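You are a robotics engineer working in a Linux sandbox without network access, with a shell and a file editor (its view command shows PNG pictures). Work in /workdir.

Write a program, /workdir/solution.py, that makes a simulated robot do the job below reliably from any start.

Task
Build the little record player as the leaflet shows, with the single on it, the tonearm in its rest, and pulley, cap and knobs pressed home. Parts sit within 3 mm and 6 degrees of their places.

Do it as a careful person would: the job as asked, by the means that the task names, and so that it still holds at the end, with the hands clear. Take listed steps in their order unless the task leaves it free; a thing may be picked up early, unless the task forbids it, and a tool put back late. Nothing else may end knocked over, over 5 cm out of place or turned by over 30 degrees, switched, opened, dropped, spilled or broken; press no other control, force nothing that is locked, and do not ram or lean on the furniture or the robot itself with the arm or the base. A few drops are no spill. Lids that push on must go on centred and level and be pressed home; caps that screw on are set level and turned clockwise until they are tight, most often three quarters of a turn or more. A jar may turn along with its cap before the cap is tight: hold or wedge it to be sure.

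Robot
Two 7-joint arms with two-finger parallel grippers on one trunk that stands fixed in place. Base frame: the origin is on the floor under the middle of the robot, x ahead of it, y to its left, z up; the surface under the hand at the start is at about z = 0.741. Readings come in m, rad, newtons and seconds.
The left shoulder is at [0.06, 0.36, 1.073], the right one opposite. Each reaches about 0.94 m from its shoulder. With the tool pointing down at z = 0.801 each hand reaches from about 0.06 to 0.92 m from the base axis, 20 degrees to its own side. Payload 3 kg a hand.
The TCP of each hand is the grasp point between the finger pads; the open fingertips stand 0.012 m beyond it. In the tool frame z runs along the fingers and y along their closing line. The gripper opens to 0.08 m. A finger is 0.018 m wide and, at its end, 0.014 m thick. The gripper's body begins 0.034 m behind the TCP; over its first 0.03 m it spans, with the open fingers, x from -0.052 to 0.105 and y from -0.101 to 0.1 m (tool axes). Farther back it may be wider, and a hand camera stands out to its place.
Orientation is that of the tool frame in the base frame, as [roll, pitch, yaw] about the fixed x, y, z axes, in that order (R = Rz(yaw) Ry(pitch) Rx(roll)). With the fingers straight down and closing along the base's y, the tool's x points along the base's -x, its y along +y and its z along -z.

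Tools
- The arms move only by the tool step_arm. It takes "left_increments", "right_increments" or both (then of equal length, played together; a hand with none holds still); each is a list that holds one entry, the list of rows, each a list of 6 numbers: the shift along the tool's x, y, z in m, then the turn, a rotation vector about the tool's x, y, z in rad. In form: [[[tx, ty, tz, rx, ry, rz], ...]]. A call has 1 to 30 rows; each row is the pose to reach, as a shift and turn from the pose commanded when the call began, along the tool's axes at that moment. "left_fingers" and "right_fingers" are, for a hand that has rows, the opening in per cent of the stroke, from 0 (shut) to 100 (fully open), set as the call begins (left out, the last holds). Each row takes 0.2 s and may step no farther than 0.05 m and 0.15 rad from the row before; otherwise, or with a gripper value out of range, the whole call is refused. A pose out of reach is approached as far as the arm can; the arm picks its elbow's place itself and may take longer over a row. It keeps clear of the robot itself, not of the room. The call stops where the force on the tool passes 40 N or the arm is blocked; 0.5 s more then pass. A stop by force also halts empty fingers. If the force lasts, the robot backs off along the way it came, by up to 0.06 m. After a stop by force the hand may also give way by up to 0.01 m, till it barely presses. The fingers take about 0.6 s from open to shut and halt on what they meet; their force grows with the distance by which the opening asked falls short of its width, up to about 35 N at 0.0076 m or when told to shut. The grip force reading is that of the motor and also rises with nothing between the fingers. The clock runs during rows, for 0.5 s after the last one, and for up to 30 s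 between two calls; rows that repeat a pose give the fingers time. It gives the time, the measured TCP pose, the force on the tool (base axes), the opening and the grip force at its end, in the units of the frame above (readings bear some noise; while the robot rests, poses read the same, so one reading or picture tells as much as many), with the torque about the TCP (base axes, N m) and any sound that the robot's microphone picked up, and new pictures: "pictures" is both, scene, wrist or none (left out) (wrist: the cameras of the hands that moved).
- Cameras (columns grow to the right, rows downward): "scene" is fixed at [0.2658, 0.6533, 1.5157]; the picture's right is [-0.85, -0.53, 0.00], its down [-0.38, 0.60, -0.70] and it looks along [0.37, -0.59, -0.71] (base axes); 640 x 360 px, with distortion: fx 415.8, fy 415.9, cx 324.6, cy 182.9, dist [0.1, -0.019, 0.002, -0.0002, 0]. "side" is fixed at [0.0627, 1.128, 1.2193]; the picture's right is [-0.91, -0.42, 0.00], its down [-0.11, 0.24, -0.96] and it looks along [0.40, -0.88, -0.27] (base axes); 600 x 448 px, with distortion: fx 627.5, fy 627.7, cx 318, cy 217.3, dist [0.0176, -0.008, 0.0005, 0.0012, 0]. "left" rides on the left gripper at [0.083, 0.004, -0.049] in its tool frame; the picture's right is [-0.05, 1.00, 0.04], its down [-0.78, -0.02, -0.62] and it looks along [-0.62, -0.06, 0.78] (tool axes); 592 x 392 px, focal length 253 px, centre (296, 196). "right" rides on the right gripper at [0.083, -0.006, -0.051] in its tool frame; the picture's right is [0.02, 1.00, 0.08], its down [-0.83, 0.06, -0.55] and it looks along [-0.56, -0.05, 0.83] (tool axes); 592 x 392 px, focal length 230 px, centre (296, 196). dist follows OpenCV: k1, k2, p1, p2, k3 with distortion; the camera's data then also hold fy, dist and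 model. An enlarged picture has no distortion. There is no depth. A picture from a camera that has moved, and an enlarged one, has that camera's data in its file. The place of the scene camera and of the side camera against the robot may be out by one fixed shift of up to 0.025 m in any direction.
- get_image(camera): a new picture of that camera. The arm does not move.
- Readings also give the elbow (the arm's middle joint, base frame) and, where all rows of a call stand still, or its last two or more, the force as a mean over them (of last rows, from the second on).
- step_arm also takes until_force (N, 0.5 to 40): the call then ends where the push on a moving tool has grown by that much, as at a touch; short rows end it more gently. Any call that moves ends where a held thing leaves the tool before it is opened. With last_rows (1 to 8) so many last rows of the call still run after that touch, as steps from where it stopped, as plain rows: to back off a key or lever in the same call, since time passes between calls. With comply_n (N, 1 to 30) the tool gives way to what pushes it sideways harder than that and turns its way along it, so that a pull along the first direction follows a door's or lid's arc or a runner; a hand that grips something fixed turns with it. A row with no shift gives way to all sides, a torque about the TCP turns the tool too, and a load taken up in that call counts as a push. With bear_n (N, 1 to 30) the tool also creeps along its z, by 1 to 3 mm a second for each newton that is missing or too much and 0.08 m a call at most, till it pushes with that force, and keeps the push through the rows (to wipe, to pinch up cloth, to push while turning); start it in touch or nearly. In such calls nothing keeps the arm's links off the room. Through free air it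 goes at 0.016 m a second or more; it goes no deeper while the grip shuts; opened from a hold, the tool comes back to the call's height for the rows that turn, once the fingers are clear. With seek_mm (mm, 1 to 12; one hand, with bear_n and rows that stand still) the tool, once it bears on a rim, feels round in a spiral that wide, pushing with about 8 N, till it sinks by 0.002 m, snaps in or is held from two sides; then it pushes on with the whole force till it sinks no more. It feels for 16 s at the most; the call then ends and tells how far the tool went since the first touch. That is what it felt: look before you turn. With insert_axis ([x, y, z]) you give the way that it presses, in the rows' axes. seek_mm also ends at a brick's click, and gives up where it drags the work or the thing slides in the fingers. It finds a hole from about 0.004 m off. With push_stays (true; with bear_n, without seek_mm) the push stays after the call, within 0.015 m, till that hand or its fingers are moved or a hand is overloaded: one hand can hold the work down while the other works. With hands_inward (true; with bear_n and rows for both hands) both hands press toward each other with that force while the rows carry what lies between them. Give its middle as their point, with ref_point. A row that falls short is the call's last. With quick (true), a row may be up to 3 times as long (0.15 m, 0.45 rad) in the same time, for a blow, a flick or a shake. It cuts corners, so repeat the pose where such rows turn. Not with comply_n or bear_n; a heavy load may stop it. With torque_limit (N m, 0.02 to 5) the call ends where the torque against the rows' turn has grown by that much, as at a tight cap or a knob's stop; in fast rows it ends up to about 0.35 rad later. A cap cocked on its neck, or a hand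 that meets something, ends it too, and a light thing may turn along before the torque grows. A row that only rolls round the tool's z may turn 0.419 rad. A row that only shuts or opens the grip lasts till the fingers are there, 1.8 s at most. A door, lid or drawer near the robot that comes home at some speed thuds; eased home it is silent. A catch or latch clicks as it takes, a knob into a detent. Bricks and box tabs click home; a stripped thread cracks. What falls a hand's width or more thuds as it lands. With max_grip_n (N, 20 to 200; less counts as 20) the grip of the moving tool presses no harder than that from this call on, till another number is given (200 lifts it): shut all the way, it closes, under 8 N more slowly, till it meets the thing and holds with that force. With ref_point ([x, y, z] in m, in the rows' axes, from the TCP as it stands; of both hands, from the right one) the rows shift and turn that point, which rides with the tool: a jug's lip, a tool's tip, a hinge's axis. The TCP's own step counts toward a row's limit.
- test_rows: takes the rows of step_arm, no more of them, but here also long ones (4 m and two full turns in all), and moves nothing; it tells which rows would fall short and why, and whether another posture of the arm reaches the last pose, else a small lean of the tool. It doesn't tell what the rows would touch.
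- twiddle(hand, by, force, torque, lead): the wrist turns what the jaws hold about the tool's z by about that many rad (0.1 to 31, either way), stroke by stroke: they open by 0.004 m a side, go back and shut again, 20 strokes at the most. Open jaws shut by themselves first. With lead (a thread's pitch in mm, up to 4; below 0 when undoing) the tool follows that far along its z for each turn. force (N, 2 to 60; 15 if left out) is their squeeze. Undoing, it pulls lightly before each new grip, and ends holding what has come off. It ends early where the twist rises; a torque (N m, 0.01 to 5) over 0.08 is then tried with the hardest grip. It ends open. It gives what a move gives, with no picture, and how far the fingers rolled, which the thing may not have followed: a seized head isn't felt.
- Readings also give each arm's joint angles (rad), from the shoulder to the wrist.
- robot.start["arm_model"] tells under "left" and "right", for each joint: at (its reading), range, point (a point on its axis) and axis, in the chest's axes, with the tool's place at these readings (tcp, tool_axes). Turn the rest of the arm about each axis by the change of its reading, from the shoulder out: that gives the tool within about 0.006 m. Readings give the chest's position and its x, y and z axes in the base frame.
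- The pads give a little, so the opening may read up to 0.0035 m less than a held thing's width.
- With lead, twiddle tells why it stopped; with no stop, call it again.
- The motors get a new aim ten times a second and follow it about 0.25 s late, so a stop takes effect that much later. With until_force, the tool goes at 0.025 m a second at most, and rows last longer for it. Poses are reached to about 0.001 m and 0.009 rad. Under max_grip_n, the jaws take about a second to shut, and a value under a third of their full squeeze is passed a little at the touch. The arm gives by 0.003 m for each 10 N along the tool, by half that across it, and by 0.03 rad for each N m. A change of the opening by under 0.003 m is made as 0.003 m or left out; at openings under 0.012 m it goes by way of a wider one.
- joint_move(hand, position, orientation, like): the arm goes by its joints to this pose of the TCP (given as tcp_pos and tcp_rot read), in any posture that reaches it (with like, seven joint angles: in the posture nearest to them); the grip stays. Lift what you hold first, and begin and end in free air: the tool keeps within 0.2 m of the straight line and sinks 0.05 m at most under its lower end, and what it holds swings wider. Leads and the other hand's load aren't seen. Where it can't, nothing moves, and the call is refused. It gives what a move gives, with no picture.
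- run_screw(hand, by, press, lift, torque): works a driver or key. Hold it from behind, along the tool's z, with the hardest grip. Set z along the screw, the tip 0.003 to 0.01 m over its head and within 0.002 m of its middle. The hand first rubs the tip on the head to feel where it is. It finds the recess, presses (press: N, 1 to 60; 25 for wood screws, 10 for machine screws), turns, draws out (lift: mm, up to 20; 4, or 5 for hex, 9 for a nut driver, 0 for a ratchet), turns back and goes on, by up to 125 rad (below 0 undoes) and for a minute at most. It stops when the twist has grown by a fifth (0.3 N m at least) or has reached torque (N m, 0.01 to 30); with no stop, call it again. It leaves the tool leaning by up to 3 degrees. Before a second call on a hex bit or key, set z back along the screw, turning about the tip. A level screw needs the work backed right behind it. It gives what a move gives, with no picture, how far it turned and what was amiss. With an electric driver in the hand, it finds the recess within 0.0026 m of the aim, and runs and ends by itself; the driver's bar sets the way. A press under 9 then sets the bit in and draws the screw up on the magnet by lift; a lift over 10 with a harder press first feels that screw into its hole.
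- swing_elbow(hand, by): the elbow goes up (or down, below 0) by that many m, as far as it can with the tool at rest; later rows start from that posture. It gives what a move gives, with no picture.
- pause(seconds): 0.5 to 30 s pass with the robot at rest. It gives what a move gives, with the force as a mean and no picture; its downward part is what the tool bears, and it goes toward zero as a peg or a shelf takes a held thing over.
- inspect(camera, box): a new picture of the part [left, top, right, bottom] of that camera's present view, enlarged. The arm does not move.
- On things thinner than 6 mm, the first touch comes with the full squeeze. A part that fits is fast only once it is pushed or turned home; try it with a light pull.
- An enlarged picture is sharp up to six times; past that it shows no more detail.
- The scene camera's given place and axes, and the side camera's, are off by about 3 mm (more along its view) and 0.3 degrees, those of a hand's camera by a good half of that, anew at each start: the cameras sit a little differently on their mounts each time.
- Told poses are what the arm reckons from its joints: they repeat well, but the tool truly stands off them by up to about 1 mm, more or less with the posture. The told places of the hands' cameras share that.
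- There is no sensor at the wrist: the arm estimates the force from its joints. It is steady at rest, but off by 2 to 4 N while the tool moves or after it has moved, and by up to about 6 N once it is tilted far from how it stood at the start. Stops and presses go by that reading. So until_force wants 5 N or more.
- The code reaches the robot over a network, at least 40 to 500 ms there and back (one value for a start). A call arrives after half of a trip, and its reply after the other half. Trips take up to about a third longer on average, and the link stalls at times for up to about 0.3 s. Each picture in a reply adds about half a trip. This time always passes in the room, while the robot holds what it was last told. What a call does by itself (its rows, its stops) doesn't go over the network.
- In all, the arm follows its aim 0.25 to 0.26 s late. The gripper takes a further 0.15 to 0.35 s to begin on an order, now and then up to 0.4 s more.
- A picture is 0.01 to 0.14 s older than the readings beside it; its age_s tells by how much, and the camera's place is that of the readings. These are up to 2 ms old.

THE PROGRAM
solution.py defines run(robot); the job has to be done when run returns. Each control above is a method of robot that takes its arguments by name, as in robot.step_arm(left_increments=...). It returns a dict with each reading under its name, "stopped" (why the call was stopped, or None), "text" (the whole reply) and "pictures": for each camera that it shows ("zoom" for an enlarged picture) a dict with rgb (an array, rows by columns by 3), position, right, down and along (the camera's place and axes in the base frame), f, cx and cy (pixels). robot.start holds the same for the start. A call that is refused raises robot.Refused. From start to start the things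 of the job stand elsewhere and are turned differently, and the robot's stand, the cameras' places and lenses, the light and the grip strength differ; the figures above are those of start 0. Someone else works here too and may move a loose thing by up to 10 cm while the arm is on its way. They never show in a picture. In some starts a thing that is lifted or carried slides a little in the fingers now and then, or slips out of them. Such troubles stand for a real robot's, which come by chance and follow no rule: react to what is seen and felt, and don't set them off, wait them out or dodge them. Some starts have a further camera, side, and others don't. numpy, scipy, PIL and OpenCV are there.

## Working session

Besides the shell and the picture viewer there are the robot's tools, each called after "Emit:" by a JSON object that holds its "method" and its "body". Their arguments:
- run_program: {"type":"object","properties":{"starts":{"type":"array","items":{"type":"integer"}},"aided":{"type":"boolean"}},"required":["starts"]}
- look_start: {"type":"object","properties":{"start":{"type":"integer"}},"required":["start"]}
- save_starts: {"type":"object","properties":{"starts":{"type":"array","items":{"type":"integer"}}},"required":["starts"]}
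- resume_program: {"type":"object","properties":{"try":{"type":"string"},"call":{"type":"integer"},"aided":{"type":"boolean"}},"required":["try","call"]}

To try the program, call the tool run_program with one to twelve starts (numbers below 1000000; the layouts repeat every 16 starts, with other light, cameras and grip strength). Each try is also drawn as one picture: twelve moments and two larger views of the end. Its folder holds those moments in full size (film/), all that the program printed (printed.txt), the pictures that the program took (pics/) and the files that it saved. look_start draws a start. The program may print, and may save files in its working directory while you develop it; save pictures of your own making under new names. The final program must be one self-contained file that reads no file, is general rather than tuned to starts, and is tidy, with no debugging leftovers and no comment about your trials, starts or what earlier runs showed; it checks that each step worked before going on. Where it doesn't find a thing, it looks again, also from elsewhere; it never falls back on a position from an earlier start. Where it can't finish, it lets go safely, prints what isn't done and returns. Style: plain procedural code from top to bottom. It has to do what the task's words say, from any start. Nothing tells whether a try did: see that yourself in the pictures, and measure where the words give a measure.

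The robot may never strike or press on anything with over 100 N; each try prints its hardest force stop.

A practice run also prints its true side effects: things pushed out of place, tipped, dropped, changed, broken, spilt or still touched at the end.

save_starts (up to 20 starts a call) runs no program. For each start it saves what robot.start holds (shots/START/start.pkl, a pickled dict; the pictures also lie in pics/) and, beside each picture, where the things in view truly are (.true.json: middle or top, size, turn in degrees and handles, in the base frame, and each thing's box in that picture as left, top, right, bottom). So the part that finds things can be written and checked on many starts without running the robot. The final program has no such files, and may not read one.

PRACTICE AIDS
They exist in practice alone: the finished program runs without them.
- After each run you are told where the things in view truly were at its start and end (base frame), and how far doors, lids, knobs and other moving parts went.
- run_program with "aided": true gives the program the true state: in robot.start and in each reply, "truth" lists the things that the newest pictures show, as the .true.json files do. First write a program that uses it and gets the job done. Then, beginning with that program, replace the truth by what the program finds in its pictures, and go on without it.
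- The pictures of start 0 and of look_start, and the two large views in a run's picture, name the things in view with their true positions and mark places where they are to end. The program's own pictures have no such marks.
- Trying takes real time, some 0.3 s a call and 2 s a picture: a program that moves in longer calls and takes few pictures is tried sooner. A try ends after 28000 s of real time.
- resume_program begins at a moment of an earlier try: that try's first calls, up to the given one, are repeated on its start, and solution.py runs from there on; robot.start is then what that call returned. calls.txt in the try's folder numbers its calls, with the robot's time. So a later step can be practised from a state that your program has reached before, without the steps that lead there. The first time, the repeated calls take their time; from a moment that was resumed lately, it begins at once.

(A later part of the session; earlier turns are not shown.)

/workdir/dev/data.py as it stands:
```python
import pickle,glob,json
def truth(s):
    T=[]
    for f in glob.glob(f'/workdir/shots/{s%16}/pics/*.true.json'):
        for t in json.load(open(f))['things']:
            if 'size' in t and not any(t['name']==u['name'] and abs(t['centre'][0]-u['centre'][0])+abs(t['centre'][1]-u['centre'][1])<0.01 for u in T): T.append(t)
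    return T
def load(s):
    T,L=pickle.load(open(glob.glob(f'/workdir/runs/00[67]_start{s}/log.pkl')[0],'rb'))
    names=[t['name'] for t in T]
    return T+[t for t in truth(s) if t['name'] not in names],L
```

```bash
cd /workdir && cat src/80_handle.py src/85_single.py src/90_job.py dev/hooks.py dev/rep.py dev/lg.sh dev/ev.py dev/ed.py
```

```text
# ---------------------------------------------------------------- handling a part with one hand

# The ways a part can slip between the pads: shifts and turns in the tool's axes.
SLIPS = np.vstack([np.c_[lattice(np.linspace(-0.005, 0.005, 5), [0], np.linspace(-0.005, 0.01, 7)), np.zeros((35, 3))],
                   np.c_[np.zeros((16, 3)), np.kron([[-0.36], [-0.24], [-0.14], [-0.06], [0.06], [0.14], [0.24], [0.36]], np.eye(3)[1:])]])


def release(robot, hand):
    """Opens the fingers a little and draws the hand back."""
    follow(robot, {hand: [tool(hand)] * 3}, width=max(opening(hand), 0.008) + 0.009)
    WORLD['held'] = None
    back = aim(hand) @ frame(-0.02 * UP)
    follow(robot, {hand: [back, shifted(back, 0.02 * UP)]}, step=0.012)


def unmoved(robot, hand, thing):
    """A last look at a part from over it; tells whether it still lies there."""
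    kind, heights = thing['kind'], height_map(thing, the('board'))
    views = [snap(robot, hand, np.vstack([extent(thing), patch(thing['pose'][:3, 3], 0.025, 0.025)]))]
    score, pose = best_fit(kind, [thing['pose']], views, 0.002, (0.002, 0.002, 0.0002, 0, 0, 0.02), heights)
    log('before grip', score, (pose - thing['pose'])[:3, 3] * 1000, dev_error(kind, pose))  #D
    dev_draw('pre', views, [(kind, pose)], heights)  #D
    if drawn(views[0], kind, thing['pose'], heights)[3] < 0.3:
        return True
    if score < 0.3 or apart(pose, thing['pose']) > 0.004:
        return False
    thing['pose'] = pose
    return True


def take(robot, thing, hand, goal, width):
    """Grips a part and lifts it clear; tells whether it is between the fingers."""
    before = thing['pose']
    thing['tried'].append(goal)
    if not travel(robot, hand, shifted(goal, (0.03 - sizes(thing)[3]) * UP)) or not unmoved(robot, hand, thing):
        return False
    goal = shifted(goal, (thing['pose'] - before)[:3, 3])
    set_fingers(robot, hand, width)
    way_down = [shifted(goal, height * UP) for height in (0.028, 0.022, 0.016, 0.012, 0.008, 0.004, 0.002, 0)]
    if not follow(robot, {hand: way_down}, step=0.007, until_force=9) and not near(tool(hand), goal, 0.002, 0.03):
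        log('BLOCKED')  #D
        follow(robot, {hand: [shifted(goal, 0.04 * UP)]})
        return False
    set_fingers(robot, hand, 0)
    if not width - 0.019 < opening(hand) < width - 0.004:
        log('EMPTY')  #D
        release(robot, hand)
        return False
    thing.update(grip=relative(tool(hand), thing['pose']), match=0.7, tried=[])
    WORLD['held'] = thing
    follow(robot, {hand: [shifted(aim(hand), 0.025 * UP)]}, step=0.006)
    return True


def measure_grip(robot, hand, thing):
    """Measures how a part sits in the fingers now; if it matches worse than before, it may have slipped."""
    kind, axes, play = thing['kind'], tool(hand)[:3, :3], (0.002,) * 3 + (0.08,) * 3
    expected = thing['pose'] = tool(hand) @ thing['grip']
    views = [snap(robot, hand, np.vstack([extent(thing), patch(expected[:3, 3], 0.024, 0.024)]))]
    score, pose = best_fit(kind, [expected], views, 0.002, play)
    scores = [score]  #D
    for size in (1, 0.4) if score < 0.88 * thing['match'] else ():
        slipped = [frame(pose[:3, 3] + axes @ slip[:3], turn(axes @ slip[3:]) @ pose[:3, :3]) for slip in size * SLIPS]
        score, pose = max((score, pose), best_fit(kind, slipped, views, 0.002, play), key=lambda result: result[0] + 0.04 * (result[1] is pose))
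        scores.append(score)  #D
    log('held', np.round(scores, 2), 'change', (relative(tool(hand), pose) - thing['grip'])[:3, 3] * 1000, np.degrees(axes.T @ expected[:3, :3] @ difference(expected, pose)[3:]), dev_error(kind, pose))  #D
    dev_draw('held', views, [(kind, pose)], None)  #D
    if score > 0.3:
        thing.update(pose=pose, grip=relative(tool(hand), pose), match=max(score, 0.6))


def lower(robot, hand, goal, heights):
    """Lowers a hand through these heights over a pose till it meets something; returns the height that is left."""
    follow(robot, {hand: [shifted(goal, height * UP) for height in heights]}, until_force=9)
    return (tool(hand) - goal)[2, 3]


def insert(robot, hand, goal, rise):
    """Lowers a held part onto its pin by feel, from rise over its seat, where it meets the pin; tells whether it went on."""
    follow(robot, {hand: [shifted(goal, (rise + 0.006) * UP), shifted(goal, (rise + 0.003) * UP)]}, step=0.01)
    left = lower(robot, hand, goal, np.r_[rise + np.arange(0.002, -0.004, -0.001), np.arange(rise - 0.005, 0, -0.002), 0])
    if left > 0.004 and not empty(hand):
        log('MET at', left * 1000, 'rise', rise * 1000)  #D
        follow(robot, {hand: [aim(hand)] * 5}, bear_n=10, seek_mm=4, insert_axis=(-UP @ aim(hand)[:3, :3]).tolist())
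        left = (tool(hand) - goal)[2, 3]
        log('SEEK', (tool(hand) - goal)[:3, 3] * 1000)  #D
        left = lower(robot, hand, shifted(aim(hand), -left * UP), np.r_[np.arange(left, 0, -0.002), 0])
    log('down to', (tool(hand) - goal)[:3, 3] * 1000)  #D
    if left > 0.004:
        follow(robot, {hand: [shifted(aim(hand), (rise + 0.014 - left) * UP)]}, step=0.005)
    return left <= 0.004


def carry(robot, hand, thing):
    """Takes a held part to its seat, or else to a spot where it can be gripped anew, and lets go of it."""
    spots, tries = free_spots(thing, height_map(thing)), 0
    for moves in range(12):
        if empty(hand):
            break
        measure_grip(robot, hand, thing)
        cost, goal, seated = destination(thing, hand, tool(hand), thing['grip'], room(thing), spots, tries < 3 and moves < 9)
        log('destination', cost, goal, seated)  #D
        _, _, _, foot, top = sizes(thing)
        rise = top - foot - WORLD['scale'] * thing['seat'][2] if seated else 0.005
        if cost > 100:
            break
        if not near(tool(hand), shifted(goal, (rise + 0.014) * UP), 0.012, 0.15):
            travel(robot, hand, shifted(goal, (rise + 0.014) * UP))
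            continue
        if not seated:
            lower(robot, hand, goal, np.arange(0.012, 0.002, -0.003))
            break
        tries, on_plinth = tries + 1, relative(the('plinth')['pose'], goal)
        if plinth_in_place(robot, hand, thing) and insert(robot, hand, the('plinth')['pose'] @ on_plinth, rise):
            break
    put_down(robot, hand, thing)


def put_down(robot, hand, thing):
    """Lets go of a part once it has come down on what is under it; one that has fallen is expected there, too."""
    body = extent({**thing, 'pose': tool(hand) @ thing['grip']})
    gap = 0 if near(tool(hand) @ thing['grip'], seat_of(thing), 0.006, 3.2) else -sunk(height_map(thing), body)
    if empty(hand):
        log('LOST', tool(hand))  #D
        thing['pose'] = shifted(tool(hand) @ thing['grip'], -gap * UP)
    else:
        if gap > 0:
            lower(robot, hand, aim(hand), -np.r_[np.arange(0, gap, 0.003), gap + 0.0005])
        thing['pose'] = tool(hand) @ thing['grip']
    release(robot, hand)


def press(robot, thing, force):
    """Presses a part down with the shut fingertips; tells whether it took that force."""
    maps, points = room(thing), hand_points(0)
    top, sink = placed(thing['pose'], -sizes(thing)[3] * UP), (thing['pose'] - seat_of(thing))[2, 3] * UP
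    goals = [frame(top + 0.012 * UP, pointing(yaw)) for yaw in circling(24)]
    _, hand, goal = min(((strain(hand, goal) + 0.2 * abs(heading(goal)) + apart(tool(hand), goal)
                          + crowding(maps, placed(goal, points) - sink), hand, goal)
                         for hand in SIDES for goal in goals), key=first)
    if not travel(robot, hand, shifted(goal, 0.05 * UP)):
        return False
    set_fingers(robot, hand, 0)
    follow(robot, {hand: [shifted(goal, 0.004 * UP)]}, step=0.015)
    pressed = not follow(robot, {hand: [shifted(goal, -0.02 * UP)]}, step=0.00125, until_force=force)
    log('pressed', (tool(hand) - goal)[:3, 3] * 1000)  #D
    follow(robot, {hand: [shifted(aim(hand), 0.05 * UP)]}, step=0.015)
    return pressed


# ---------------------------------------------------------------- the single, between both hands

def rim_holds(thing):
    """Poses for both hands, facing each other, whose open fingers stand against the single's rim, or None.

    With each pose comes the height of that side of the rim over the single's middle.
    """
    pose, radius, maps = thing['pose'], 87.4 * WORLD['scale'], room(thing)
    to_seat = (seat_of(thing) - pose)[:3, 3]
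    points, best, chosen = hand_points(0.06), 60, None
    for angle in bearing('left', pose[:3, 3] * [1, 0, 1] + [0, min(pose[1, 3], -0.2), 0]) + np.arange(-0.9, 0.61, 0.1):
        total, holds = 0, {}
        for hand, side in SIDES.items():
            ways, inward = [], side * yawed(angle)[:, 0]
            rim = -unit(inward - UP * (inward @ pose[:3, 2]) / pose[2, 2]) * np.sqrt(radius ** 2 - 0.03 ** 2)
            for facing, lean in itertools.product((1, -1), np.arange(-0.15, 0.8, 0.05)):
                axes = pointing(angle + np.pi * (side * facing > 0), facing * lean)
                goal = frame(pose[:3, 3] + rim - axes @ [0.00875 * facing, 0, 0.004], axes)
                cost = strain(hand, goal, shifted(goal, to_seat)) + 3 * abs(lean - 0.18) + 0.5 * (facing != side)
                cost += sum(crowding(maps, placed(goal, points) + shift - 0.005 * inward) for shift in (0, to_seat - rim * UP))
                ways.append((cost, (goal, rim[2])))
            cost, holds[hand] = min(ways, key=first)
            total += cost
        if total < best:
            best, chosen = total, holds
    log('rim holds', best, *[h[0] for h in (chosen or {}).values()])  #D
    return chosen


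def glide(robot, left, right, step, **options):
    """Shifts both hands at once, starting and ending softly."""
    count = 3 + int(1.6 * max(np.linalg.norm(left), np.linalg.norm(right)) / step)
    shares = 0.5 - 0.5 * np.cos(np.pi * np.arange(1, count + 1) / count)
    return follow(robot, {hand: [shifted(aim(hand), share * shift) for share in shares]
                          for hand, shift in zip(SIDES, (left, right))}, **options)


def single_seen(robot, thing, expected):
    """Measures the single with both hands' cameras; tells whether it is about where it is expected."""
    views = [snap(robot, hand, extent({**thing, 'pose': expected})) for hand in SIDES]
    poses = [shifted(expected, slip) for slip in lattice((-0.003, 0, 0.003), (-0.003, 0, 0.003), (-0.005, 0, 0.005))]
    score, pose = best_fit('single', poses, views, 0.005, (0.005,) * 3 + (0.05, 0.05, 0))
    log('held', np.array([score]), 'change', (pose - expected)[:3, 3] * 1000, np.degrees(difference(expected, pose)[3:]), dev_error('single', pose))  #D
    dev_draw('held', views, [('single', pose)], None)  #D
    if score > 0.25:
        thing['pose'] = pose
    return score > 0.25


def carry_single(robot, thing):
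    """Lifts the single by its rim between both hands and lays it on the platter."""
    holds = rim_holds(thing)
    if holds is None:
        return
    across = unit((holds['right'][0] - holds['left'][0])[:3, 3] * [1, 1, 0])
    for hand in ('right', 'left'):
        if not travel(robot, hand, shifted(holds[hand][0], 0.06 * UP - 0.007 * SIDES[hand] * across), hand == 'right'):
            return
        set_fingers(robot, hand, 0.06)
    before = thing['pose']
    if not single_seen(robot, thing, before) or apart(before, thing['pose']) > 0.003:
        return
    thing['pose'] = before
    if glide(robot, -0.06 * UP, -0.06 * UP, 0.006, until_force=10):
        glide(robot, 0.0098 * across, -0.0098 * across, 0.002)
        lift = ((seat_of(thing) - before)[2, 3] + 0.05) * UP
        glide(robot, *(lift - holds[hand][1] * UP for hand in SIDES), 0.008)
        shift, held = lift, False
        for _ in range(3):
            held = single_seen(robot, thing, frame(thing['pose'][:3, 3] + shift))
            shift = (seat_of(thing) - thing['pose'])[:3, 3] * [1, 1, 0]
            if not held or np.linalg.norm(shift) < 0.001:
                break
            glide(robot, shift, shift, 0.025)
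        drop = (seat_of(thing) - thing['pose'])[2, 3] * UP if held else -lift
        glide(robot, drop + 0.001 * UP, drop + 0.001 * UP, 0.005, until_force=12)
        glide(robot, -0.009 * across, 0.009 * across, 0.004)
        thing['pose'] = seat_of(thing) if held else thing['pose']
    glide(robot, 0.06 * UP, 0.06 * UP, 0.02)


# ---------------------------------------------------------------- the job

def misplacement(thing):
    """How far a part is from its seat: sideways, in height, and by what angle."""
    seat, pose = seat_of(thing), thing['pose']
    fold = {'tonearm': 1, 'rest': 2}.get(thing['kind'])
    twist = abs(wrapped(fold * (heading(pose) - heading(seat)))) / fold if fold else 0
    return apart(seat, pose), (pose - seat)[2, 3], max(tilt(pose), twist)


def mount(robot, thing):
    """Brings a part into its seat, looking after every move; tells whether it was seen there."""
    kind, presses = thing['kind'], 0
    WORLD['snapped'] = False
    for _ in range(9):
        if not locate(robot, thing):
            return False
        aside, above, angle = misplacement(thing)
        log('== ' + thing['kind'], 'aside', aside * 1000, 'above', above * 1000, 'angle', np.degrees(angle))  #D
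        on_pin = aside < 0.004 and angle < (0.06 if kind == 'tonearm' else 0.1) and above < 0.012
        if on_pin and kind in PRESSED and presses < 2 and not WORLD['snapped']:
            presses += press(robot, thing, 30 + 5 * presses)
        elif on_pin and above < 0.003 + 0.002 * WORLD['snapped']:
            return True
        elif kind == 'single':
            carry_single(robot, thing)
        else:
            way, presses = choose_grip(thing), 0
            if way is None:
                return False
            if take(robot, thing, *way):
                carry(robot, way[0], thing)
    return False


def begin(robot):
    start = robot.start
    WORLD.clear()
    WORLD.update(now=start, scale=0.00096, table=0.741, things=[], misses=[], blanks=[], held=None, snapped=False,
                 camera={}, shoulder={})
    WORLD['aim'] = {hand: tool(hand) for hand in SIDES}
    for hand in SIDES:
        picture = start['pictures'][hand]
        WORLD['shoulder'][hand] = np.add(start['chest position'], start['arm_model'][hand]['point'][1])
        WORLD['camera'][hand] = {'mount': relative(tool(hand), camera_pose(picture)), 'correction': np.eye(4),
                                 'f': picture['f'], 'centre': np.array([picture['cx'], picture['cy']]),
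                                 'size': np.array(picture['rgb'].shape[1::-1])}


def loose(kind):
    return [thing for thing in WORLD['things'] if thing['kind'] == kind and not thing.get('mounted')]


def build(robot):
    """Goes through the leaflet's steps, up to the first one that fails."""
    if not find_bench(robot):
        return
    for attempt in range(2):
        if missing():
            search_table(robot, attempt)
    log('missing', missing())  #D
    for kind, seat in STEPS:
        for attempt in range(3):
            if not loose(kind):
                search_table(robot, attempt)
        if not loose(kind):
            return
        thing = max(loose(kind), key=lambda thing: thing['pose'][1, 3])
        thing.update(seat=seat, tried=[])
        thing['mounted'] = mount(robot, thing)
        if not thing['mounted']:
            return


def run(robot):
    robot = dev_wrap(robot)  #D
    begin(robot)
    build(robot)
    for hand in SIDES:
        travel(robot, hand, parked(hand), alone=False)
    dev_end(robot)  #D
    taken = [(thing['kind'], thing['seat']) for thing in WORLD['things'] if thing.get('mounted')]
    undone = [kind for kind, seat in STEPS if (kind, seat) not in taken]
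    print(f'Not done, these parts are not in their seats: {", ".join(undone)}.' if undone else 'The record player is built.')

import time, traceback, pickle
DEV = {'log': None, 'truth': {}, 'n': 0, 'calls': 0, 't0': time.time(), 'pics': 0, 'fresh': []}
DNAMES={'record player plinth':'plinth','idler wheel':'idler','white bearing ring':'ring','spoked platter':'platter','yellow single adaptor':'adaptor','vinyl single':'single','arm pillar':'pillar','red arm rest':'rest','tonearm':'tonearm','brass counterweight':'weight','motor pulley':'pulley','steel pivot cap':'cap','cream knob':'knob'}
def dev_fmt(x):
    if isinstance(x, np.ndarray) and x.shape == (4, 4):
        t = np.degrees(tilt(x)); return '<%.1f %.1f %.1f y%.0f t%.1f>' % (*(x[:3, 3] * 1000), np.degrees(heading(x)), t)
    if isinstance(x, np.ndarray): return '[' + ' '.join('%.3g' % round(v, 2) for v in x.ravel()) + ']'
    if isinstance(x, (float, np.floating)): return '%.3g' % round(x, 4)
    return str(x)
def log(*a):
    if DEV['log'] is None: DEV['log'] = open('log.txt', 'w')
    print('#%d t%.0f' % (DEV['calls'], WORLD.get('now', {}).get('clock', 0)), *map(dev_fmt, a), file=DEV['log'], flush=True)
def dev_reply(paths):
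    r = WORLD['now']
    ex = [l for l in r['text'].split('\n') if l.strip() and not l.startswith(('left_', 'right_', 'chest', 'clock', 'truth')) and 'joints allow' not in l]
    for h in paths:
        log('   mv', h[0], tool(h), 'err', (tool(h) - paths[h][-1])[:3, 3] * 1000, 'F', np.array(r[h + '_wrist_force']), 'w%.1f g%.0f' % (opening(h) * 1000, r[h + '_finger_force']), *[e[:330] for e in ex], 'q', ' '.join('%.1f' % a for a in r[h + '_joint angles']))
def dev_error(kind, pose):
    c = [t for t in DEV['fresh'] if DNAMES.get(t['name']) == kind and 'size' in t]
    if not c: return ''
    p = placed(pose, np.array([5, -56.2, 3]) * WORLD['scale']) if kind == 'tonearm' else pose[:3, 3]
    t = min(c, key=lambda t: np.linalg.norm(p - t['centre']))
    return 'TRUEERR ' + dev_fmt(((p - t['centre']) * 1000).round(1)) + ' tilt %s' % t['tilt']
def dev_draw(tag, views, items, heights):
    ims = []
    for v in views:
        im = v['rgb'][..., ::-1].copy()
        for k, p in items:
            _, sp, n, _ = drawn(v, k, p, heights)
            if len(sp) < 2: continue
            g = (sample(v['edges'], sp) * np.c_[n[:, 0] ** 2 - n[:, 1] ** 2, 2 * n[:, 0] * n[:, 1]]).sum(1)
            for a, b in zip(sp, g): cv2.circle(im, tuple(int(x) for x in a * 16), 12, (0, 255, 0) if b > 0.4 else (0, 0, 255), -1, cv2.LINE_AA, 4)
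        ims.append(im)
    DEV['n'] += 1
    for i, im in enumerate(ims): cv2.imwrite('o%03d_%03d_%s_%s%d.jpg' % (DEV['calls'], DEV['n'], tag, items[0][0], i), im)
    with open('views.pkl', 'ab') as f:
        pickle.dump({'call': DEV['calls'], 'tag': tag, 'items': items, 'scale': WORLD['scale'], 'table': WORLD['table'], 'things': WORLD['things'], 'camera': WORLD['camera'], 'shoulder': WORLD['shoulder'], 'tools': {h: tool(h) for h in SIDES},
                     'views': [{**v, 'edges': None, 'blurs': {}, 'rgb': cv2.imencode('.jpg', v['rgb'], [1, 96])[1], 'open': cv2.imencode('.png', v['open'])[1]} for v in views]}, f)
class DevRobot:
    def __init__(self, robot): self.r = robot; self.start = robot.start; self.Refused = robot.Refused
    def __getattr__(self, name):
        def call(**kw):
            r = getattr(self.r, name)(**kw); DEV['calls'] += 1; DEV['pics'] += name == 'inspect'
            if r.get('truth') is not None: DEV['fresh'] = r['truth']
            return r
        return call
def dev_wrap(robot):
    return DevRobot(robot)
def dev_end(robot):
    print('calls', DEV['calls'], 'pics', DEV['pics'], 'real %.0f cpu %.0f' % (time.time() - DEV['t0'], time.process_time()))
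"""replay helpers for a run folder"""
from off import *
import json,os
def log(*a): pass
def dev_draw(*a): pass
def dev_error(*a): return ''
def records(run):
    out=[]
    with open(f'/workdir/runs/{run}/views.pkl','rb') as f:
        while True:
            try: out.append(pickle.load(f))
            except EOFError: break
    return out
def thaw(v):
    v=dict(v); v['rgb']=cv2.imdecode(v['rgb'],1); v['open']=cv2.imdecode(v['open'],0); v['blurs']={}; v['edges']=edge_field(blurred(v,1.0)); return v
def enter(r):
    WORLD.update({k:r[k] for k in('scale','table','things','camera','shoulder')}); WORLD.update(misses=[],held=None)
    WORLD['now']={}
    for h,p in r['tools'].items():
        WORLD['now'][h+'_tcp_pos']=p[:3,3]; WORLD['now'][h+'_tcp_rot']=Rotation.from_matrix(p[:3,:3]).as_euler('xyz'); WORLD['now'][h+'_gripper_width']=0.08
    return [thaw(v) for v in r['views']]
def fmt(x):
    if isinstance(x, np.ndarray) and x.shape == (4, 4):
        return '<%.1f %.1f %.1f y%.1f t%.1f>' % (*(x[:3, 3] * 1000), np.degrees(heading(x)), np.degrees(tilt(x)))
    if isinstance(x, np.ndarray): return '[' + ' '.join('%.3g' % round(v, 2) for v in x.ravel()) + ']'
    if isinstance(x, (float, np.floating)): return '%.4g' % round(x, 4)
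    return str(x)
def P(*a): print(*map(fmt,a),flush=True)
#!/bin/bash
# lg.sh run from to [width]
awk -v a=$2 -v b=$3 '{n=substr($1,2)+0; if(n>=a&&n<=b)print}' /workdir/runs/$1/log.txt | sed -e 's/ t[0-9]* / /' -e 's/: the force on the tool changed.*//' -e 's/TRUEERR/TE/' -e 's/    mv/mv/' | cut -c1-${4:-200}
"""events in runs: ev.py prefix"""
import re,glob,sys,numpy as np
for f in sorted(glob.glob(f'/workdir/runs/{sys.argv[1]}*/log.txt')):
    out=[];kind='';seq=[];last=None;te=[];sn=0;cal=''
    for l in open(f):
        n=l.split()[0]
        m=re.search(r'== (\w+) aside (\S+) above (\S+) angle (\S+)',l)
        if m:
            kind=m[1]
            if not seq: out.append('first'+n)
            seq.append(kind[:4])
        m=re.search(r'held \[(.*?)\] change \[(.*?)\] \[(.*?)\](.*)',l)
        if m:
            s,a,b=[np.array(m[k].split(),float) for k in(1,2,3)]
            e=re.search(r'TRUEERR \[(.*?)\]',m[4]); e=np.array(e[1].split(),float) if e else np.zeros(3)
            if np.linalg.norm(a)>1.6 or np.linalg.norm(b)>2.5 or s.max()<0.5 or np.hypot(*e[:2])>2: out.append(f'{n} held {kind} {s.max():.2f} {a.round(1).tolist()} {b.round().astype(int).tolist()} TE{e.tolist()}'.replace(', ',' '))
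        m=re.search(r'before grip (\S+) \[(.*?)\]',l)
        if m and (float(m[1])<0.45 or np.linalg.norm(np.array(m[2].split(),float))>2): out.append(f'{n} pre {kind} {m[1]} [{m[2]}]')
        m=re.search(r'plinth ([\d.-]+) \[(.*?)\]',l)
        if m and (float(m[1])<0.4 or np.linalg.norm(np.array(m[2].split(),float)[:2])>2): out.append(f'{n} plinth {kind} {m[1]} [{m[2]}]')
        m=re.search(r'calibrated.*worst (\S+)',l)
        if m: out.append('cal'+m[1])
        m=re.search(r' (MISS|MET|LOST|SEEK|UNTANGLE|SEARCH|SETDOWN|BLOCKED|EMPTY|REFIND|REFUSED)\b(.{0,14})',l)
        if m: out.append(f'{n} {m[1]} {kind}{m[2].rstrip()}')
        m=re.search(r'heard: (\w+)',l)
        if m:
            if m[1]=='snap': sn+=1
            else: out.append(f'{n} {m[1]} {kind}')
        m=re.search(r'stopped .*?: (.{0,40})',l)
        if m and 'changed by as much' not in l: out.append(f'{n} STOP {m[1]}')
    c={k:seq.count(k) for k in seq}; norm={'pull':4,'cap':3,'knob':6}
    print('*',f.split('/')[-2][4:],n,'snaps',sn,' '.join(f'{k}{v}' for k,v in c.items() if v!=norm.get(k,2)),'|','; '.join(out[:int(sys.argv[2]) if len(sys.argv)>2 else 14]))
import re,glob
def F(n): return glob.glob(f'/workdir/src/{n}*.py')[0]
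def rep(n,a,b,cnt=1):
    s=open(F(n)).read(); assert s.count(a)>=1 and (cnt==0 or s.count(a)==cnt),(n,a,s.count(a)); open(F(n),'w').write(s.replace(a,b))
def fn(name,new):
    """replace a top-level function by new text (may be empty or several functions)"""
    for f in sorted(glob.glob('/workdir/src/[0-9]*.py')):
        s=open(f).read(); m=re.search(r'^def %s\(.*?(?=\n\n\n|\Z)'%name,s,re.S|re.M)
        if m:
            new=new.strip('\n'); tail=s[m.end():] or '\n'
            s=s[:m.start()]+new+tail if new else s[:m.start()].rstrip('\n')+tail
            open(f,'w').write(s); return
    raise KeyError(name)
```

```bash
cd /workdir && cat src/50_camera.py src/60_find.py
```

```text
# ---------------------------------------------------------------- hand cameras

def cover(view, points):
    """Marks the part of a picture that a convex lump hides."""
    hull = cv2.convexHull(np.rint(project(view, points)).astype(np.int32))
    cv2.fillConvexPoly(view['open'], hull, 0)
    cv2.polylines(view['open'], [hull], True, 0, 2 + int(0.012 * view['f']))


def camera_pose(picture):
    left, _, right = np.linalg.svd(np.c_[picture['right'], picture['down'], picture['along']])
    return frame(picture['position'], left @ right)


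def view_of(picture, pose, width, correction):
    view = {'rgb': picture['rgb'], 'pose': camera_pose(picture) @ correction, 'f': picture['f'], 'blurs': {},
            'centre': np.array([picture['cx'], picture['cy']]) - 0.5, 'open': np.zeros(picture['rgb'].shape[:2], np.uint8)}
    view['edges'] = edge_field(blurred(view, 1.0))
    view['open'][3:-3, 3:-3] = 255
    cover(view, placed(pose, lattice((-0.024, 0.024), (-0.102, 0.102), (-0.034, -0.07))))
    for levels in (FINGER[:2, 0], FINGER[1:3, 0], FINGER[2:, 0]):
        for lump in finger_points(width, levels, 2):
            cover(view, placed(pose, lump))
    return view


def snap(robot, hand, points):
    """A picture from a hand's camera, enlarged as far as it still shows these points."""
    camera = WORLD['camera'][hand]
    size = camera['size']
    spots = np.clip(project({**camera, 'pose': tool(hand) @ camera['mount']}, points), 0, size)
    half = size / 2 * np.clip(((np.ptp(spots, axis=0) + 12) / size).max(), 1 / 6, 1)
    middle = np.clip((spots.min(0) + spots.max(0)) / 2, half, size - half)
    box = np.rint([middle - half, middle + half]).astype(int).ravel().tolist()
    picture = robot.inspect(camera=hand, box=box)['pictures']['zoom']
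    return {**view_of(picture, tool(hand), opening(hand), camera['correction']), 'hand': hand}


def eye_at(hand, place, axes):
    """The tool pose that puts the hand's camera at this place."""
    return frame(place - axes @ WORLD['camera'][hand]['mount'][:3, 3], axes)


def look_at(robot, points, height, attempt=0, thing=None):
    """Two pictures of these points from side by side; later attempts come from other directions."""
    centre, heights = (points.min(0) + points.max(0)) / 2, height_map(thing)
    solid, body = widened(height_map(), 0.015), hand_points(0.08)
    options = []
    for hand, swing, back in itertools.product(SIDES, wrapped(circling(8)), (0.3, 0.0, 0.6)):
        eyes = [centre + yawed(swing) @ [-back * height, side * 0.065, height] for side in (-1, 1)]
        poses = [eye_at(hand, eye, pointing(swing, 0.42 - np.arctan(back))) for eye in eyes]
        cost = (3 * np.mean([hidden(eye, points, heights) for eye in eyes]) + 0.5 * abs(back - 0.3)
                + (0.1 + 0.3 * min(attempt, 1)) * abs(wrapped(swing - 2.0 * attempt)) + 0.5 * apart(poses[0], tool(hand))
                - SIDES[hand] * centre[1] + 50 * any(sunk(solid, placed(pose, body)) > -0.02 for pose in poses))
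        options.append((cost, hand, sorted(poses, key=lambda pose: apart(pose, tool(hand)))))
    views = []
    for _ in range(3):
        _, hand, poses = min(options, key=lambda option: option[0] + strain(option[1], *option[2]))
        views = []
        for pose in poses:
            arrived = travel(robot, hand, pose)
            if opening(hand) < 0.075:
                set_fingers(robot, hand, 0.08)
            views.append(snap(robot, hand, points))
            if not arrived and not near(tool(hand), pose, 0.03, 0.2):
                break
        else:
            break
    return views


def colour_misfit(kind, pose, views, heights):
    """How far a small part's colour lies outside what its kind may have."""
    points = placed(pose, WORLD['scale'] * np.vstack([SHAPES[kind]['points'] * share for share in (0.6, 0.8, 0.9)]))
    tones = np.vstack([(sample(view['rgb'], project(view, points))[in_sight(view, points, heights)] + 1.0)
                       / WORLD['camera'][view['hand']]['grey'] for view in views])
    if kind not in COLOURS or len(tones) < 10:
        return 0.0
    red, green, blue = np.log(np.median(tones, 0))
    colour = np.array([max(red, green, blue), red - green, green - blue])
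    return np.abs(colour - np.clip(colour, *np.transpose(COLOURS[kind]))) @ [0.3, 0.6, 0.6]


# ---------------------------------------------------------------- finding things

def patch(centre, x, y):
    """The corners of a level rectangle with these half sides."""
    return centre + lattice((-x, x), (-y, y), [0])


def scan(kind, views, centre, yaws, half, cell, heights=None):
    """The best match for a large, level thing within half of centre, as (score, pose)."""
    guesses = [(kind, frame(centre, yawed(yaw))) for yaw in yaws]
    scores, shares = sum(sweep(view, guesses, half, cell, heights) for view in views)
    scores /= np.maximum(shares, 0.6 * len(views))
    which, *shift = np.unravel_index(scores.argmax(), scores.shape)
    return scores.max(), shifted(guesses[which][1], np.r_[np.array(shift) - round(half / cell), 0] * cell)


def sightings(robot, hand):
    """Pictures of the plinth from many sides and distances, each with the pose that it shows."""
    plinth, solid, seen = the('plinth')['pose'], widened(height_map(), 0.02), []
    for swing, lean, distance in ((0, 0.15, 0.36), (0, 0.1, 0.18), (1.2, 0.3, 0.18), (1.2, -0.2, 0.34), (-1.2, -0.2, 0.34),
                                  (-1.2, -0.1, 0.19), (-2.4, 0.2, 0.18), (-2.4, 0.75, 0.34)):
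        axes = pointing(bearing(hand, plinth[:3, 3]) + SIDES[hand] * swing, lean)
        goal = eye_at(hand, plinth[:3, 3] - distance * axes @ unit(np.array([-0.42, 0, 1])), axes)
        if strain(hand, goal) > 50 or sunk(solid, placed(goal, hand_points(0.08))) > -0.01:
            continue
        travel(robot, hand, goal)
        view = snap(robot, hand, placed(plinth, patch(0, 0.16, 0.125)))
        poses = [scan('plinth', [view], plinth[:3, 3] + rise * UP, [heading(plinth)], 0.03, 0.003)[1] for rise in (-0.01, 0, 0.01)]
        score, pose = best_fit('plinth', poses, [view], 0.008, (0.02, 0.02, 0.02, 0.01, 0.01, 0.05))
        log('calib', hand, swing, lean, distance, pose, agreement('plinth', pose, [view]))  #D
        dev_draw('cal', [view], [('plinth', pose)], None)  #D
        seen.append((score, {**view, 'blurs': {}}, pose))
    return [(view, pose) for score, view, pose in seen if score > max(0.35, 0.75 * max(map(first, seen)))]


def calibrate(seen):
    """Works out the plinth's pose, the kit's scale and the errors of the cameras' mounts from the sightings."""
    plinth, marks = the('plinth'), lattice((-100, 100), (-70, 70), [0])

    def unpacked(x):
        corrections = {hand: frame(error[:3], turn(error[3:])) for hand, error in zip(SIDES, x[5:].reshape(2, 6))}
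        return plinth['pose'] @ frame(x[:3], yawed(x[3])), WORLD['scale'] * (1 + x[4]), corrections

    def errors(x):
        pose, scale, corrections = unpacked(x)
        misses = [np.cross(placed(relative(view['pose'] @ corrections[view['hand']], pose), scale * marks),
                           unit(placed(relative(view['pose'], shown), WORLD['scale'] * marks))) for view, shown in seen]
        return np.r_[np.ravel(misses) / 0.0005, x[5:] / np.tile([0.002, 0.002, 0.004, 0.004, 0.004, 0.004], 2)]

    if any(sum(view['hand'] == hand for view, _ in seen) < 4 for hand in SIDES):
        return False
    result = least_squares(errors, np.zeros(17), x_scale=0.001, loss='soft_l1')
    log('calibrated', (result.x[5:] * 1000).round(1), 'worst', np.abs(result.fun).max(), *unpacked(result.x)[:1], unpacked(result.x)[1] * 1000)  #D
    if np.abs(result.fun).max() > 8:
        return False
    plinth['pose'], WORLD['scale'], corrections = unpacked(result.x)
    for hand in SIDES:
        WORLD['camera'][hand]['correction'] = corrections[hand]
    return True


def sight_plinth(robot, centre):
    """The plinth's rough pose from high over a spot, or None."""
    for attempt, shift in enumerate((0, 0.2, -0.2, 0)):
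        spot = centre + [0, shift, 0]
        views = look_at(robot, patch(spot, 0.25, 0.4), 0.42, attempt)
        _, pose = scan('plinth', views[:1], spot, circling(120), 0.35, 0.005)
        pose = fit('plinth', pose, views[:1], 0.012, (0.02, 0.02, 0.03, 0, 0, 0.1))
        log('plinth', pose, agreement('plinth', pose, views[:1]))  #D
        if agreement('plinth', pose, views[:1]) > 0.3:
            return pose
    return None


def find_bench(robot):
    """Finds the plinth, calibrates both cameras on it, and finds the board under it and the leaflet behind it."""
    for _ in range(3):
        pose = sight_plinth(robot, np.array([0.6, 0, WORLD['table'] + 0.055]))
        if pose is None:
            return False
        WORLD['things'] = [{'kind': 'plinth', 'pose': pose}]
        if calibrate([sighting for hand in SIDES for sighting in sightings(robot, hand)]):
            break
    else:
        return False
    plinth = the('plinth')['pose']
    centre = plinth[:3, 3] - 46 * WORLD['scale'] * UP
    WORLD['table'] = centre[2] - 10 * WORLD['scale']
    heights, views = height_map(), []
    for hand, side in SIDES.items():
        travel(robot, hand, eye_at(hand, centre + [-0.14, 0.15 * side, 0.45], pointing(0, 0.2)))
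        views.append(snap(robot, hand, patch(centre, 0.3, 0.55)))
    _, pose = scan('board', views, centre, heading(plinth) + np.arange(-0.7, 0.7, 0.015), 0.2, 0.005, heights)
    pose = fit('board', pose, views, 0.008, (0.02, 0.02, 0, 0, 0, 0.05), heights)
    log('board', pose, agreement('board', pose, views, heights))  #D
    WORLD['things'].append({'kind': 'board', 'pose': pose})
    felt = placed(pose, lattice(np.linspace(-0.35, 0.35, 60), np.linspace(-0.13, 0.13, 20), [0]))
    for view in views:
        tones = sample(view['rgb'], project(view, felt))[in_sight(view, felt, heights)]
        WORLD['camera'][view['hand']]['grey'] = np.median(tones, 0) + 1
    behind = np.r_[placed(plinth, [-0.13, 0.22, 0])[:2], WORLD['table']]
    yaws = heading(plinth) + np.arange(-0.6, 0.6, 0.025)
    score, place, kind = max(((*scan(kind, views, behind, yaws, 0.18, 0.005, heights), kind) for kind in LEAFLETS), key=first)
    log(kind, score, place)  #D
    if score > 0.3:
        WORLD['things'].append({'kind': kind, 'pose': place})
    return agreement('board', pose, views, heights) > 0.25


def blob_contrast(view, grid, cell):
    """How far the colour at each spot differs from all that lies round it, at any of the small parts' sizes."""
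    image = sample(blurred(view, 1.0), project(view, grid)) @ np.float32([[0.58, 2, 1.1], [0.58, -2, 1.1], [0.58, 0, -2.2]])
    best = 0
    for radius in np.array([0.0065, 0.01, 0.015, 0.022]) / cell:
        soft = cv2.GaussianBlur(image, (0, 0), 0.22 * radius)
        way = unit(soft - cv2.GaussianBlur(image, (0, 0), 0.8 * radius))
        ring = [np.roll(soft, shift, (0, 1)) for shift in np.rint(radius * around(12)[:, :2]).astype(int)]
        best = np.maximum(best, np.min([((soft - other) * way).sum(2) for other in ring], 0))
    return best


def blobs(views, centre):
    """Spots round centre where a small part may lie, as (score, pose)."""
    cell, heights = 0.0015, height_map()
    grid = centre + np.dstack(np.meshgrid(np.arange(-0.17, 0.17, cell), np.arange(-0.24, 0.24, cell), [0.0], indexing='ij'))
    grid[..., 2] = cv2.morphologyEx(height_at(heights, grid), cv2.MORPH_OPEN, np.ones((31, 31), np.uint8)) + 0.012
    total, count = 0, 0
    for view in views:
        seen = in_sight(view, grid, heights)
        contrast = cv2.dilate(blob_contrast(view, grid, cell) * seen, np.ones((7, 7), np.uint8))
        total, count = total + np.log1p(contrast / 10) * seen, count + seen
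    scores = cv2.GaussianBlur(total / (count + 0.2), (0, 0), 2)
    peaks = np.argwhere((scores == cv2.dilate(scores, np.ones((19, 19), np.uint8))) & (scores > 1.0))
    for kinds, doubt in ((('platter', 'single'), 0.5), (LEAFLETS, 9)):
        bare = height_map(*(thing for thing in WORLD['things'] if thing['kind'] in kinds))
        scores -= doubt * (height_at(widened(heights - bare, 0.006), grid) > 0)
    return [(scores[i, j], frame(grid[i, j])) for i, j in peaks if scores[i, j] > 1.0]


def attitudes(kind, pose):
    """The ways a small part can lie, or those close to a large part's rough pose."""
    if kind == 'rest':
        return [yawed(a) @ turn(tip) for tip in ((0, 0, 0), (np.pi / 2, 0, 0), (0, np.pi / 2, 0)) for a in circling(24)]
    if kind in COLOURS:
        return [yawed(a) @ turn([0, tip, 0]) for tip, count in ((0, 1), (0.35, 8), (0.72, 16), (np.pi / 2, 24), (np.pi, 1))
                for a in circling(count)]
    if kind == 'tonearm':
        return [yawed(heading(pose) + a) @ turn([tip, 0, 0]) for a in (-0.04, -0.02, 0, 0.02, 0.04)
                for tip in (-0.1, -0.05, 0, 0.05, 0.1, 0.15)]
    return [turn(tip) @ yawed(heading(pose)) for tip in [0 * UP, *(0.1 * around(6)), *(0.22 * around(10))]]


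def identify(views, spot, kinds, heights):
    """Which of these kinds lies at a spot and how, as (score, kind, pose)."""
    guesses = [(kind, frame(spot[:3, 3], axes)) for kind in kinds for axes in attitudes(kind, spot)]
    cell = 0.0007 if kinds[0] in COLOURS else 0.0012
    maps = [sweep(view, guesses, 30 * cell, cell, heights) for view in views]
    maps = [scores / np.maximum(shares, 0.6) for scores, shares in maps]
    best, shifts = np.full(len(guesses), -np.inf), np.zeros((len(guesses), 3))
    for rise in np.arange(-0.016, 0.018, 0.002):
        rays = [spot[:3, 3] - view['pose'][:3, 3] for view in views]
        scores = sum(np.roll(one, np.rint(rise * ray[:2] / ray[2] / cell).astype(int), (1, 2))
                     for one, ray in zip(maps, rays)).reshape(len(guesses), -1)
        better = scores.max(1) > best
        shifts[better, :2] = (np.c_[np.unravel_index(scores[better].argmax(1), (61, 61))] - 30) * cell
        shifts[better, 2], best[better] = rise, scores[better].max(1)
    results = []
    for kind in kinds:
        for k in [k for k in np.argsort(-best) if guesses[k][0] == kind][:2]:
            pose = fit(kind, shifted(guesses[k][1], shifts[k]), views, 3 * cell, (0.004,) * 3 + (0.2,) * 3, heights)
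            results.append(judged(kind, pose, views, heights))
    _, kind, pose = max(results, key=lambda result: result[0])
    if kind in COLOURS:
        pose = fit(kind, upended(pose), views, 0.0015, (0.002,) * 3 + (0.1,) * 3, heights)
        results.append(judged(kind, pose, views, heights))
    results.sort(key=lambda result: -result[0])  #D
    log('identify', results[0][2], *['%s%.2f' % (r[1][:4], r[0]) for r in results[:5]], dev_error(*results[0][1:]))  #D
    dev_draw('id', views, [results[0][1:]], heights)  #D
    return max(results, key=lambda result: result[0])


def upended(pose):
    return pose @ frame(axes=turn([np.pi, 0, 0]))


def judged(kind, pose, views, heights):
    """A match as (score, kind, pose); a part is taken to stand on its head only where that shows clearly."""
    score = agreement(kind, pose, views, heights) - colour_misfit(kind, pose, views, heights)
    pose = upended(pose) if kind in EITHER_WAY_UP and pose[2, 2] < 0 else pose
    return score - 0.08 * (pose[2, 2] < -0.5), kind, pose


def examine(robot, spot, kinds, attempt=0, thing=None):
    """Looks closely at a spot; returns the thing that lies there, if it is of one of these kinds."""
    points = spot[:3, 3] + 0.028 * around(12) if kinds[0] in COLOURS else extent({'kind': kinds[0], 'pose': spot})
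    views = look_at(robot, points, 0.17 if kinds[0] in COLOURS else 0.21, attempt, thing)
    score, kind, pose = identify(views, spot, kinds, height_map(thing, the('board')))
    return {'kind': kind, 'pose': pose} if score > 0.42 else None


def claimed(pose):
    """Whether a spot is on a pin, a stand or a small feature of something that is known already."""
    return any(np.ptp(lump[:, :2], axis=0).max() < 0.045 and np.linalg.norm(lump.mean(0)[:2] - pose[:2, 3]) < 0.014
               for thing in WORLD['things'] for lump in lumps(thing['kind'], thing['pose']))


def missing():
    kinds = [kind for kind, _ in STEPS]
    for thing in WORLD['things']:
        if thing['kind'] in kinds:
            kinds.remove(thing['kind'])
    return kinds


def search(robot, centres, attempt):
    """Looks over the table round these spots, then closely at whatever may be a missing part."""
    log('SEARCH', len(centres), attempt, missing())  #D
    surveys = [(look_at(robot, patch(centre, 0.14, 0.21), 0.34, attempt), centre) for centre in centres]
    for kind, height, yaws in (('platter', 8, circling(20, 2 * np.pi / 3)), ('single', 30, [0]), ('tonearm', 19, circling(144))):
        if kind in missing():
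            heights = height_map(the('board'))
            leads = [scan(kind, views, centre + height * WORLD['scale'] * UP, yaws, 0.22, 0.0025, heights)
                     for views, centre in surveys]
            log('leads', kind, np.round([lead[0] for lead in leads], 2))  #D
            for score, spot in sorted(leads, key=lambda lead: -lead[0])[:3]:
                found = score > 0.2 and kind in missing() and examine(robot, spot, [kind], attempt)
                if found:
                    WORLD['things'].append(found)
    leads = [(score - 0.4 * sum(apart(spot, other) < 0.014 for other in WORLD['blanks']), spot)
             for survey in surveys for score, spot in blobs(*survey)]
    tried, patience = [], 5 + 2 * attempt
    for score, spot in sorted(leads, key=first, reverse=True):
        if not patience or not set(missing()) & set(COLOURS):
            break
        if claimed(spot) or any(apart(spot, other) < 0.014 for other in tried):
            continue
        log('blob', score, spot)  #D
        tried.append(spot)
        found = examine(robot, spot, list(COLOURS), attempt)
        if found and found['kind'] in missing() and not claimed(found['pose']):
            WORLD['things'].append(found)
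        else:
            WORLD['blanks'].append(spot)
            patience -= 1


def search_table(robot, attempt):
    spots = [(-0.36, -0.14), (-0.36, 0.08), (0, 0.08), (0, -0.14), (0.36, -0.14), (0.36, 0.08)]
    search(robot, placed(the('board')['pose'], (1 + 0.15 * attempt) * np.c_[spots, np.zeros(6)]), attempt)


def forget(thing):
    WORLD['things'] = [other for other in WORLD['things'] if other is not thing]


def locate(robot, thing):
    """Measures a part anew, searching for it if it is no longer where it was; tells whether it was found."""
    kind, last = thing['kind'], thing['pose']
    for attempt in range(2):
        found = examine(robot, last, [kind], attempt, thing)
        if found:
            thing['pose'] = found['pose']
            return True
    forget(thing)
    for attempt in range(4):
        known = len(WORLD['things'])
        if attempt:
            search_table(robot, attempt - 1)
        else:
            search(robot, [np.r_[last[:2, 3], the('board')['pose'][2, 3]]], 0)
        for found in WORLD['things'][known:]:
            if found['kind'] == kind:
                forget(found)
                thing['pose'] = found['pose']
                WORLD['things'].append(thing)
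                return True
    return False


def move_plinth(pose):
    """Notes a new pose of the plinth; what is mounted on it goes along."""
    change = pose @ np.linalg.inv(the('plinth')['pose'])
    for thing in WORLD['things']:
        if thing['kind'] == 'plinth' or thing.get('mounted'):
            thing['pose'] = change @ thing['pose']


def snap_past_load(robot, hand, points):
    view = snap(robot, hand, points)
    for lump in lumps(WORLD['held']['kind'], tool(hand) @ WORLD['held']['grip']):
        cover(view, lump)
    return view


def plinth_in_place(robot, hand, thing):
    """Measures the plinth past a held part; tells whether it is where it was, and else looks for it from higher up."""
    plinth, heights = the('plinth')['pose'], height_map(the('plinth'), thing)
    views = [snap_past_load(robot, hand, patch(seat_of(thing)[:3, 3], 0.1, 0.1))]
    score, pose = best_fit('plinth', [plinth], views, 0.004, (0.004, 0.004, 0.0002, 0, 0, 0.01), heights)
    log('plinth', score, (pose - plinth)[:3, 3] * 1000, np.degrees(heading(pose) - heading(plinth)))  #D
    dev_draw('plinth', views, [('plinth', pose)], heights)  #D
    if score > 0.3:
        move_plinth(shifted(pose, (plinth - pose)[2, 3] * UP))
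        return True
    travel(robot, hand, eye_at(hand, plinth[:3, 3] + [-0.1, 0, 0.34], pointing(0, 0.1)))
    views = [snap_past_load(robot, hand, patch(plinth[:3, 3], 0.28, 0.28))]
    _, pose = scan('plinth', views, plinth[:3, 3], heading(plinth) + np.arange(-0.7, 0.7, 0.02), 0.14, 0.003)
    move_plinth(best_fit('plinth', [plinth, pose], views, 0.006, (0.01, 0.01, 0, 0, 0, 0.05))[1])
    log('REFIND', the('plinth')['pose'])  #D
    return False
```

```bash
cd /workdir && cat dev/off.py dev/mont.py; for s in 0 3 7 10 11 14 9 13 15; do echo "--- $s"; grep -E "== |grip (tonearm|pulley)" runs/012_start$s/log.txt | tail -2 | cut -c1-160; grep -E " leaflet " runs/012_start$s/log.txt; done; grep "rim holds" runs/012_start5/log.txt | head -3
```

```text
"""offline helpers: load src pieces, make views from logged data"""
import glob,sys,pickle,time
import numpy as np
for f in sorted(glob.glob('/workdir/src/[0-9]*.py')): exec(compile(open(f).read(),f,'exec'))
from data import load
from mont import mont
NAMES={'record player plinth':'plinth','idler wheel':'idler','white bearing ring':'ring','spoked platter':'platter','yellow single adaptor':'adaptor','vinyl single':'single','arm pillar':'pillar','red arm rest':'rest','tonearm':'tonearm','brass counterweight':'weight','motor pulley':'pulley','steel pivot cap':'cap','cream knob':'knob','record player leaflet':'leaflet','record player project board':'board'}
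def mk(l):
    tag,hand,(t,R),pic,width=l[:5]
    v=view_of(pic,frame(t,R),width,np.eye(4)); v['tag']=tag; v['hand']=hand
    return v
def setup(T):
    sc=T[0]['size'][0]/290*0.5+[t for t in T if 'board' in t['name']][0]['size'][0]/820*0.5
    out=[]
    for t in T:
        k=NAMES.get(t['name'])
        if k in(None,'leaflet'): continue
        c=np.array(t['centre']); R=yawed(np.radians(t['yaw']))
        if k=='plinth': c[2]=t['foot_top_z'][0]+46*sc
        if k=='board': c[2]=t['foot_top_z'][0]+10*sc; WORLD['table']=t['foot_top_z'][0]
        if k=='tonearm': c=c+R@np.array([-6,56.5,-3])*sc
        out.append({'kind':k,'pose':frame(c,R),'t':t})
    WORLD['scale']=sc; WORLD['things']=[]
    return out
def overlay(v,items,heights=None,z=1):
    im=cv2.resize(v['rgb'][...,::-1].copy(),None,fx=z,fy=z,interpolation=cv2.INTER_CUBIC)
    cs,_=cv2.findContours(255-v['open'],cv2.RETR_LIST,cv2.CHAIN_APPROX_SIMPLE); cv2.drawContours(im,[c*z for c in cs],-1,(255,128,0),1)
    for k,p in items:
        _,sp,n,_=drawn(v,k,p,heights)
        if len(sp)<2: continue
        g=(sample(v['edges'],sp)*np.c_[n[:,0]**2-n[:,1]**2,2*n[:,0]*n[:,1]]).sum(1)
        for a,b in zip(sp,g): cv2.circle(im,tuple((((a+.5)*z-.5)*16).astype(int)),13,(0,255,0) if b>0.4 else (0,0,255),-1,cv2.LINE_AA,4)
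    return im
import sys,cv2,glob,numpy as np
def mont(files,out,cols=3,scale=1.0,flip=True):
    ims=[]
    for f in files:
        im=cv2.imread(f) if isinstance(f,str) else f
        if flip: im=im[::-1,::-1].copy()
        im=cv2.resize(im,(int(592*scale),int(392*scale)),interpolation=cv2.INTER_AREA)
        if isinstance(f,str): cv2.putText(im,f.split('/')[-1][:-4],(3,14),0,0.45,(0,255,255),1)
        ims.append(im)
    while len(ims)%cols: ims.append(np.zeros_like(ims[0]))
    cv2.imwrite(out,np.vstack([np.hstack(ims[i:i+cols]) for i in range(0,len(ims),cols)]))
if __name__=='__main__':
    a=sys.argv
    mont(a[5:],a[1],int(a[2]),float(a[3]),a[4]=='1')
--- 0
#363 t722 == tonearm aside 225 above -58.4 angle 90
#363 t722 grip tonearm 45
#47 t107 leaflet 232 0.664 <813.8 198.7 740.4 y-98 t0.0>
--- 3
#396 t811 == tonearm aside 202 above -60 angle 81.4
#396 t811 grip tonearm 45
#46 t100 leaflet 208 0.818 <896.8 114.6 742.5 y-78 t0.0>
--- 7
#388 t869 == tonearm aside 192 above -57 angle 81.7
#388 t869 grip tonearm 45
#52 t133 leaflet 244 0.737 <811.5 212.1 731.1 y-97 t0.0>
--- 10
#443 t1059 == tonearm aside 203 above -57.6 angle 77.1
#443 t1059 grip tonearm 45
#46 t110 leaflet 214 0.862 <812.9 -123.2 739.3 y-97 t0.0>
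--- 11
#364 t671 == tonearm aside 281 above -55.2 angle 79.9
#364 t671 grip tonearm 45
#46 t94 leaflet 232 0.644 <856.2 187.0 731.1 y-94 t0.0>
--- 14
#420 t864 == tonearm aside 273 above -53.2 angle 74.8
#420 t864 grip tonearm 45
#47 t108 leaflet 244 0.768 <706.7 169.0 728.3 y-82 t0.0>
--- 9
#158 t317 == pulley aside 225 above -48.3 angle 89.8
#158 t317 grip pulley 45
#46 t92 leaflet 232 0.772 <824.6 180.2 742.4 y-95 t0.0>
--- 13
#157 t363 == pulley aside 363 above -51.7 angle 90
#157 t363 grip pulley 45
#43 t108 leaflet 202 0.82 <901.9 140.2 741.7 y-95 t0.0>
--- 15
#153 t330 == pulley aside 299 above -50.5 angle 88.2
#153 t330 grip pulley 45
#41 t97 leaflet 208 0.717 <943.2 249.1 734.9 y-83 t0.0>
#300 t580 rim holds 60
#304 t584 rim holds 60
#308 t589 rim holds 60
```

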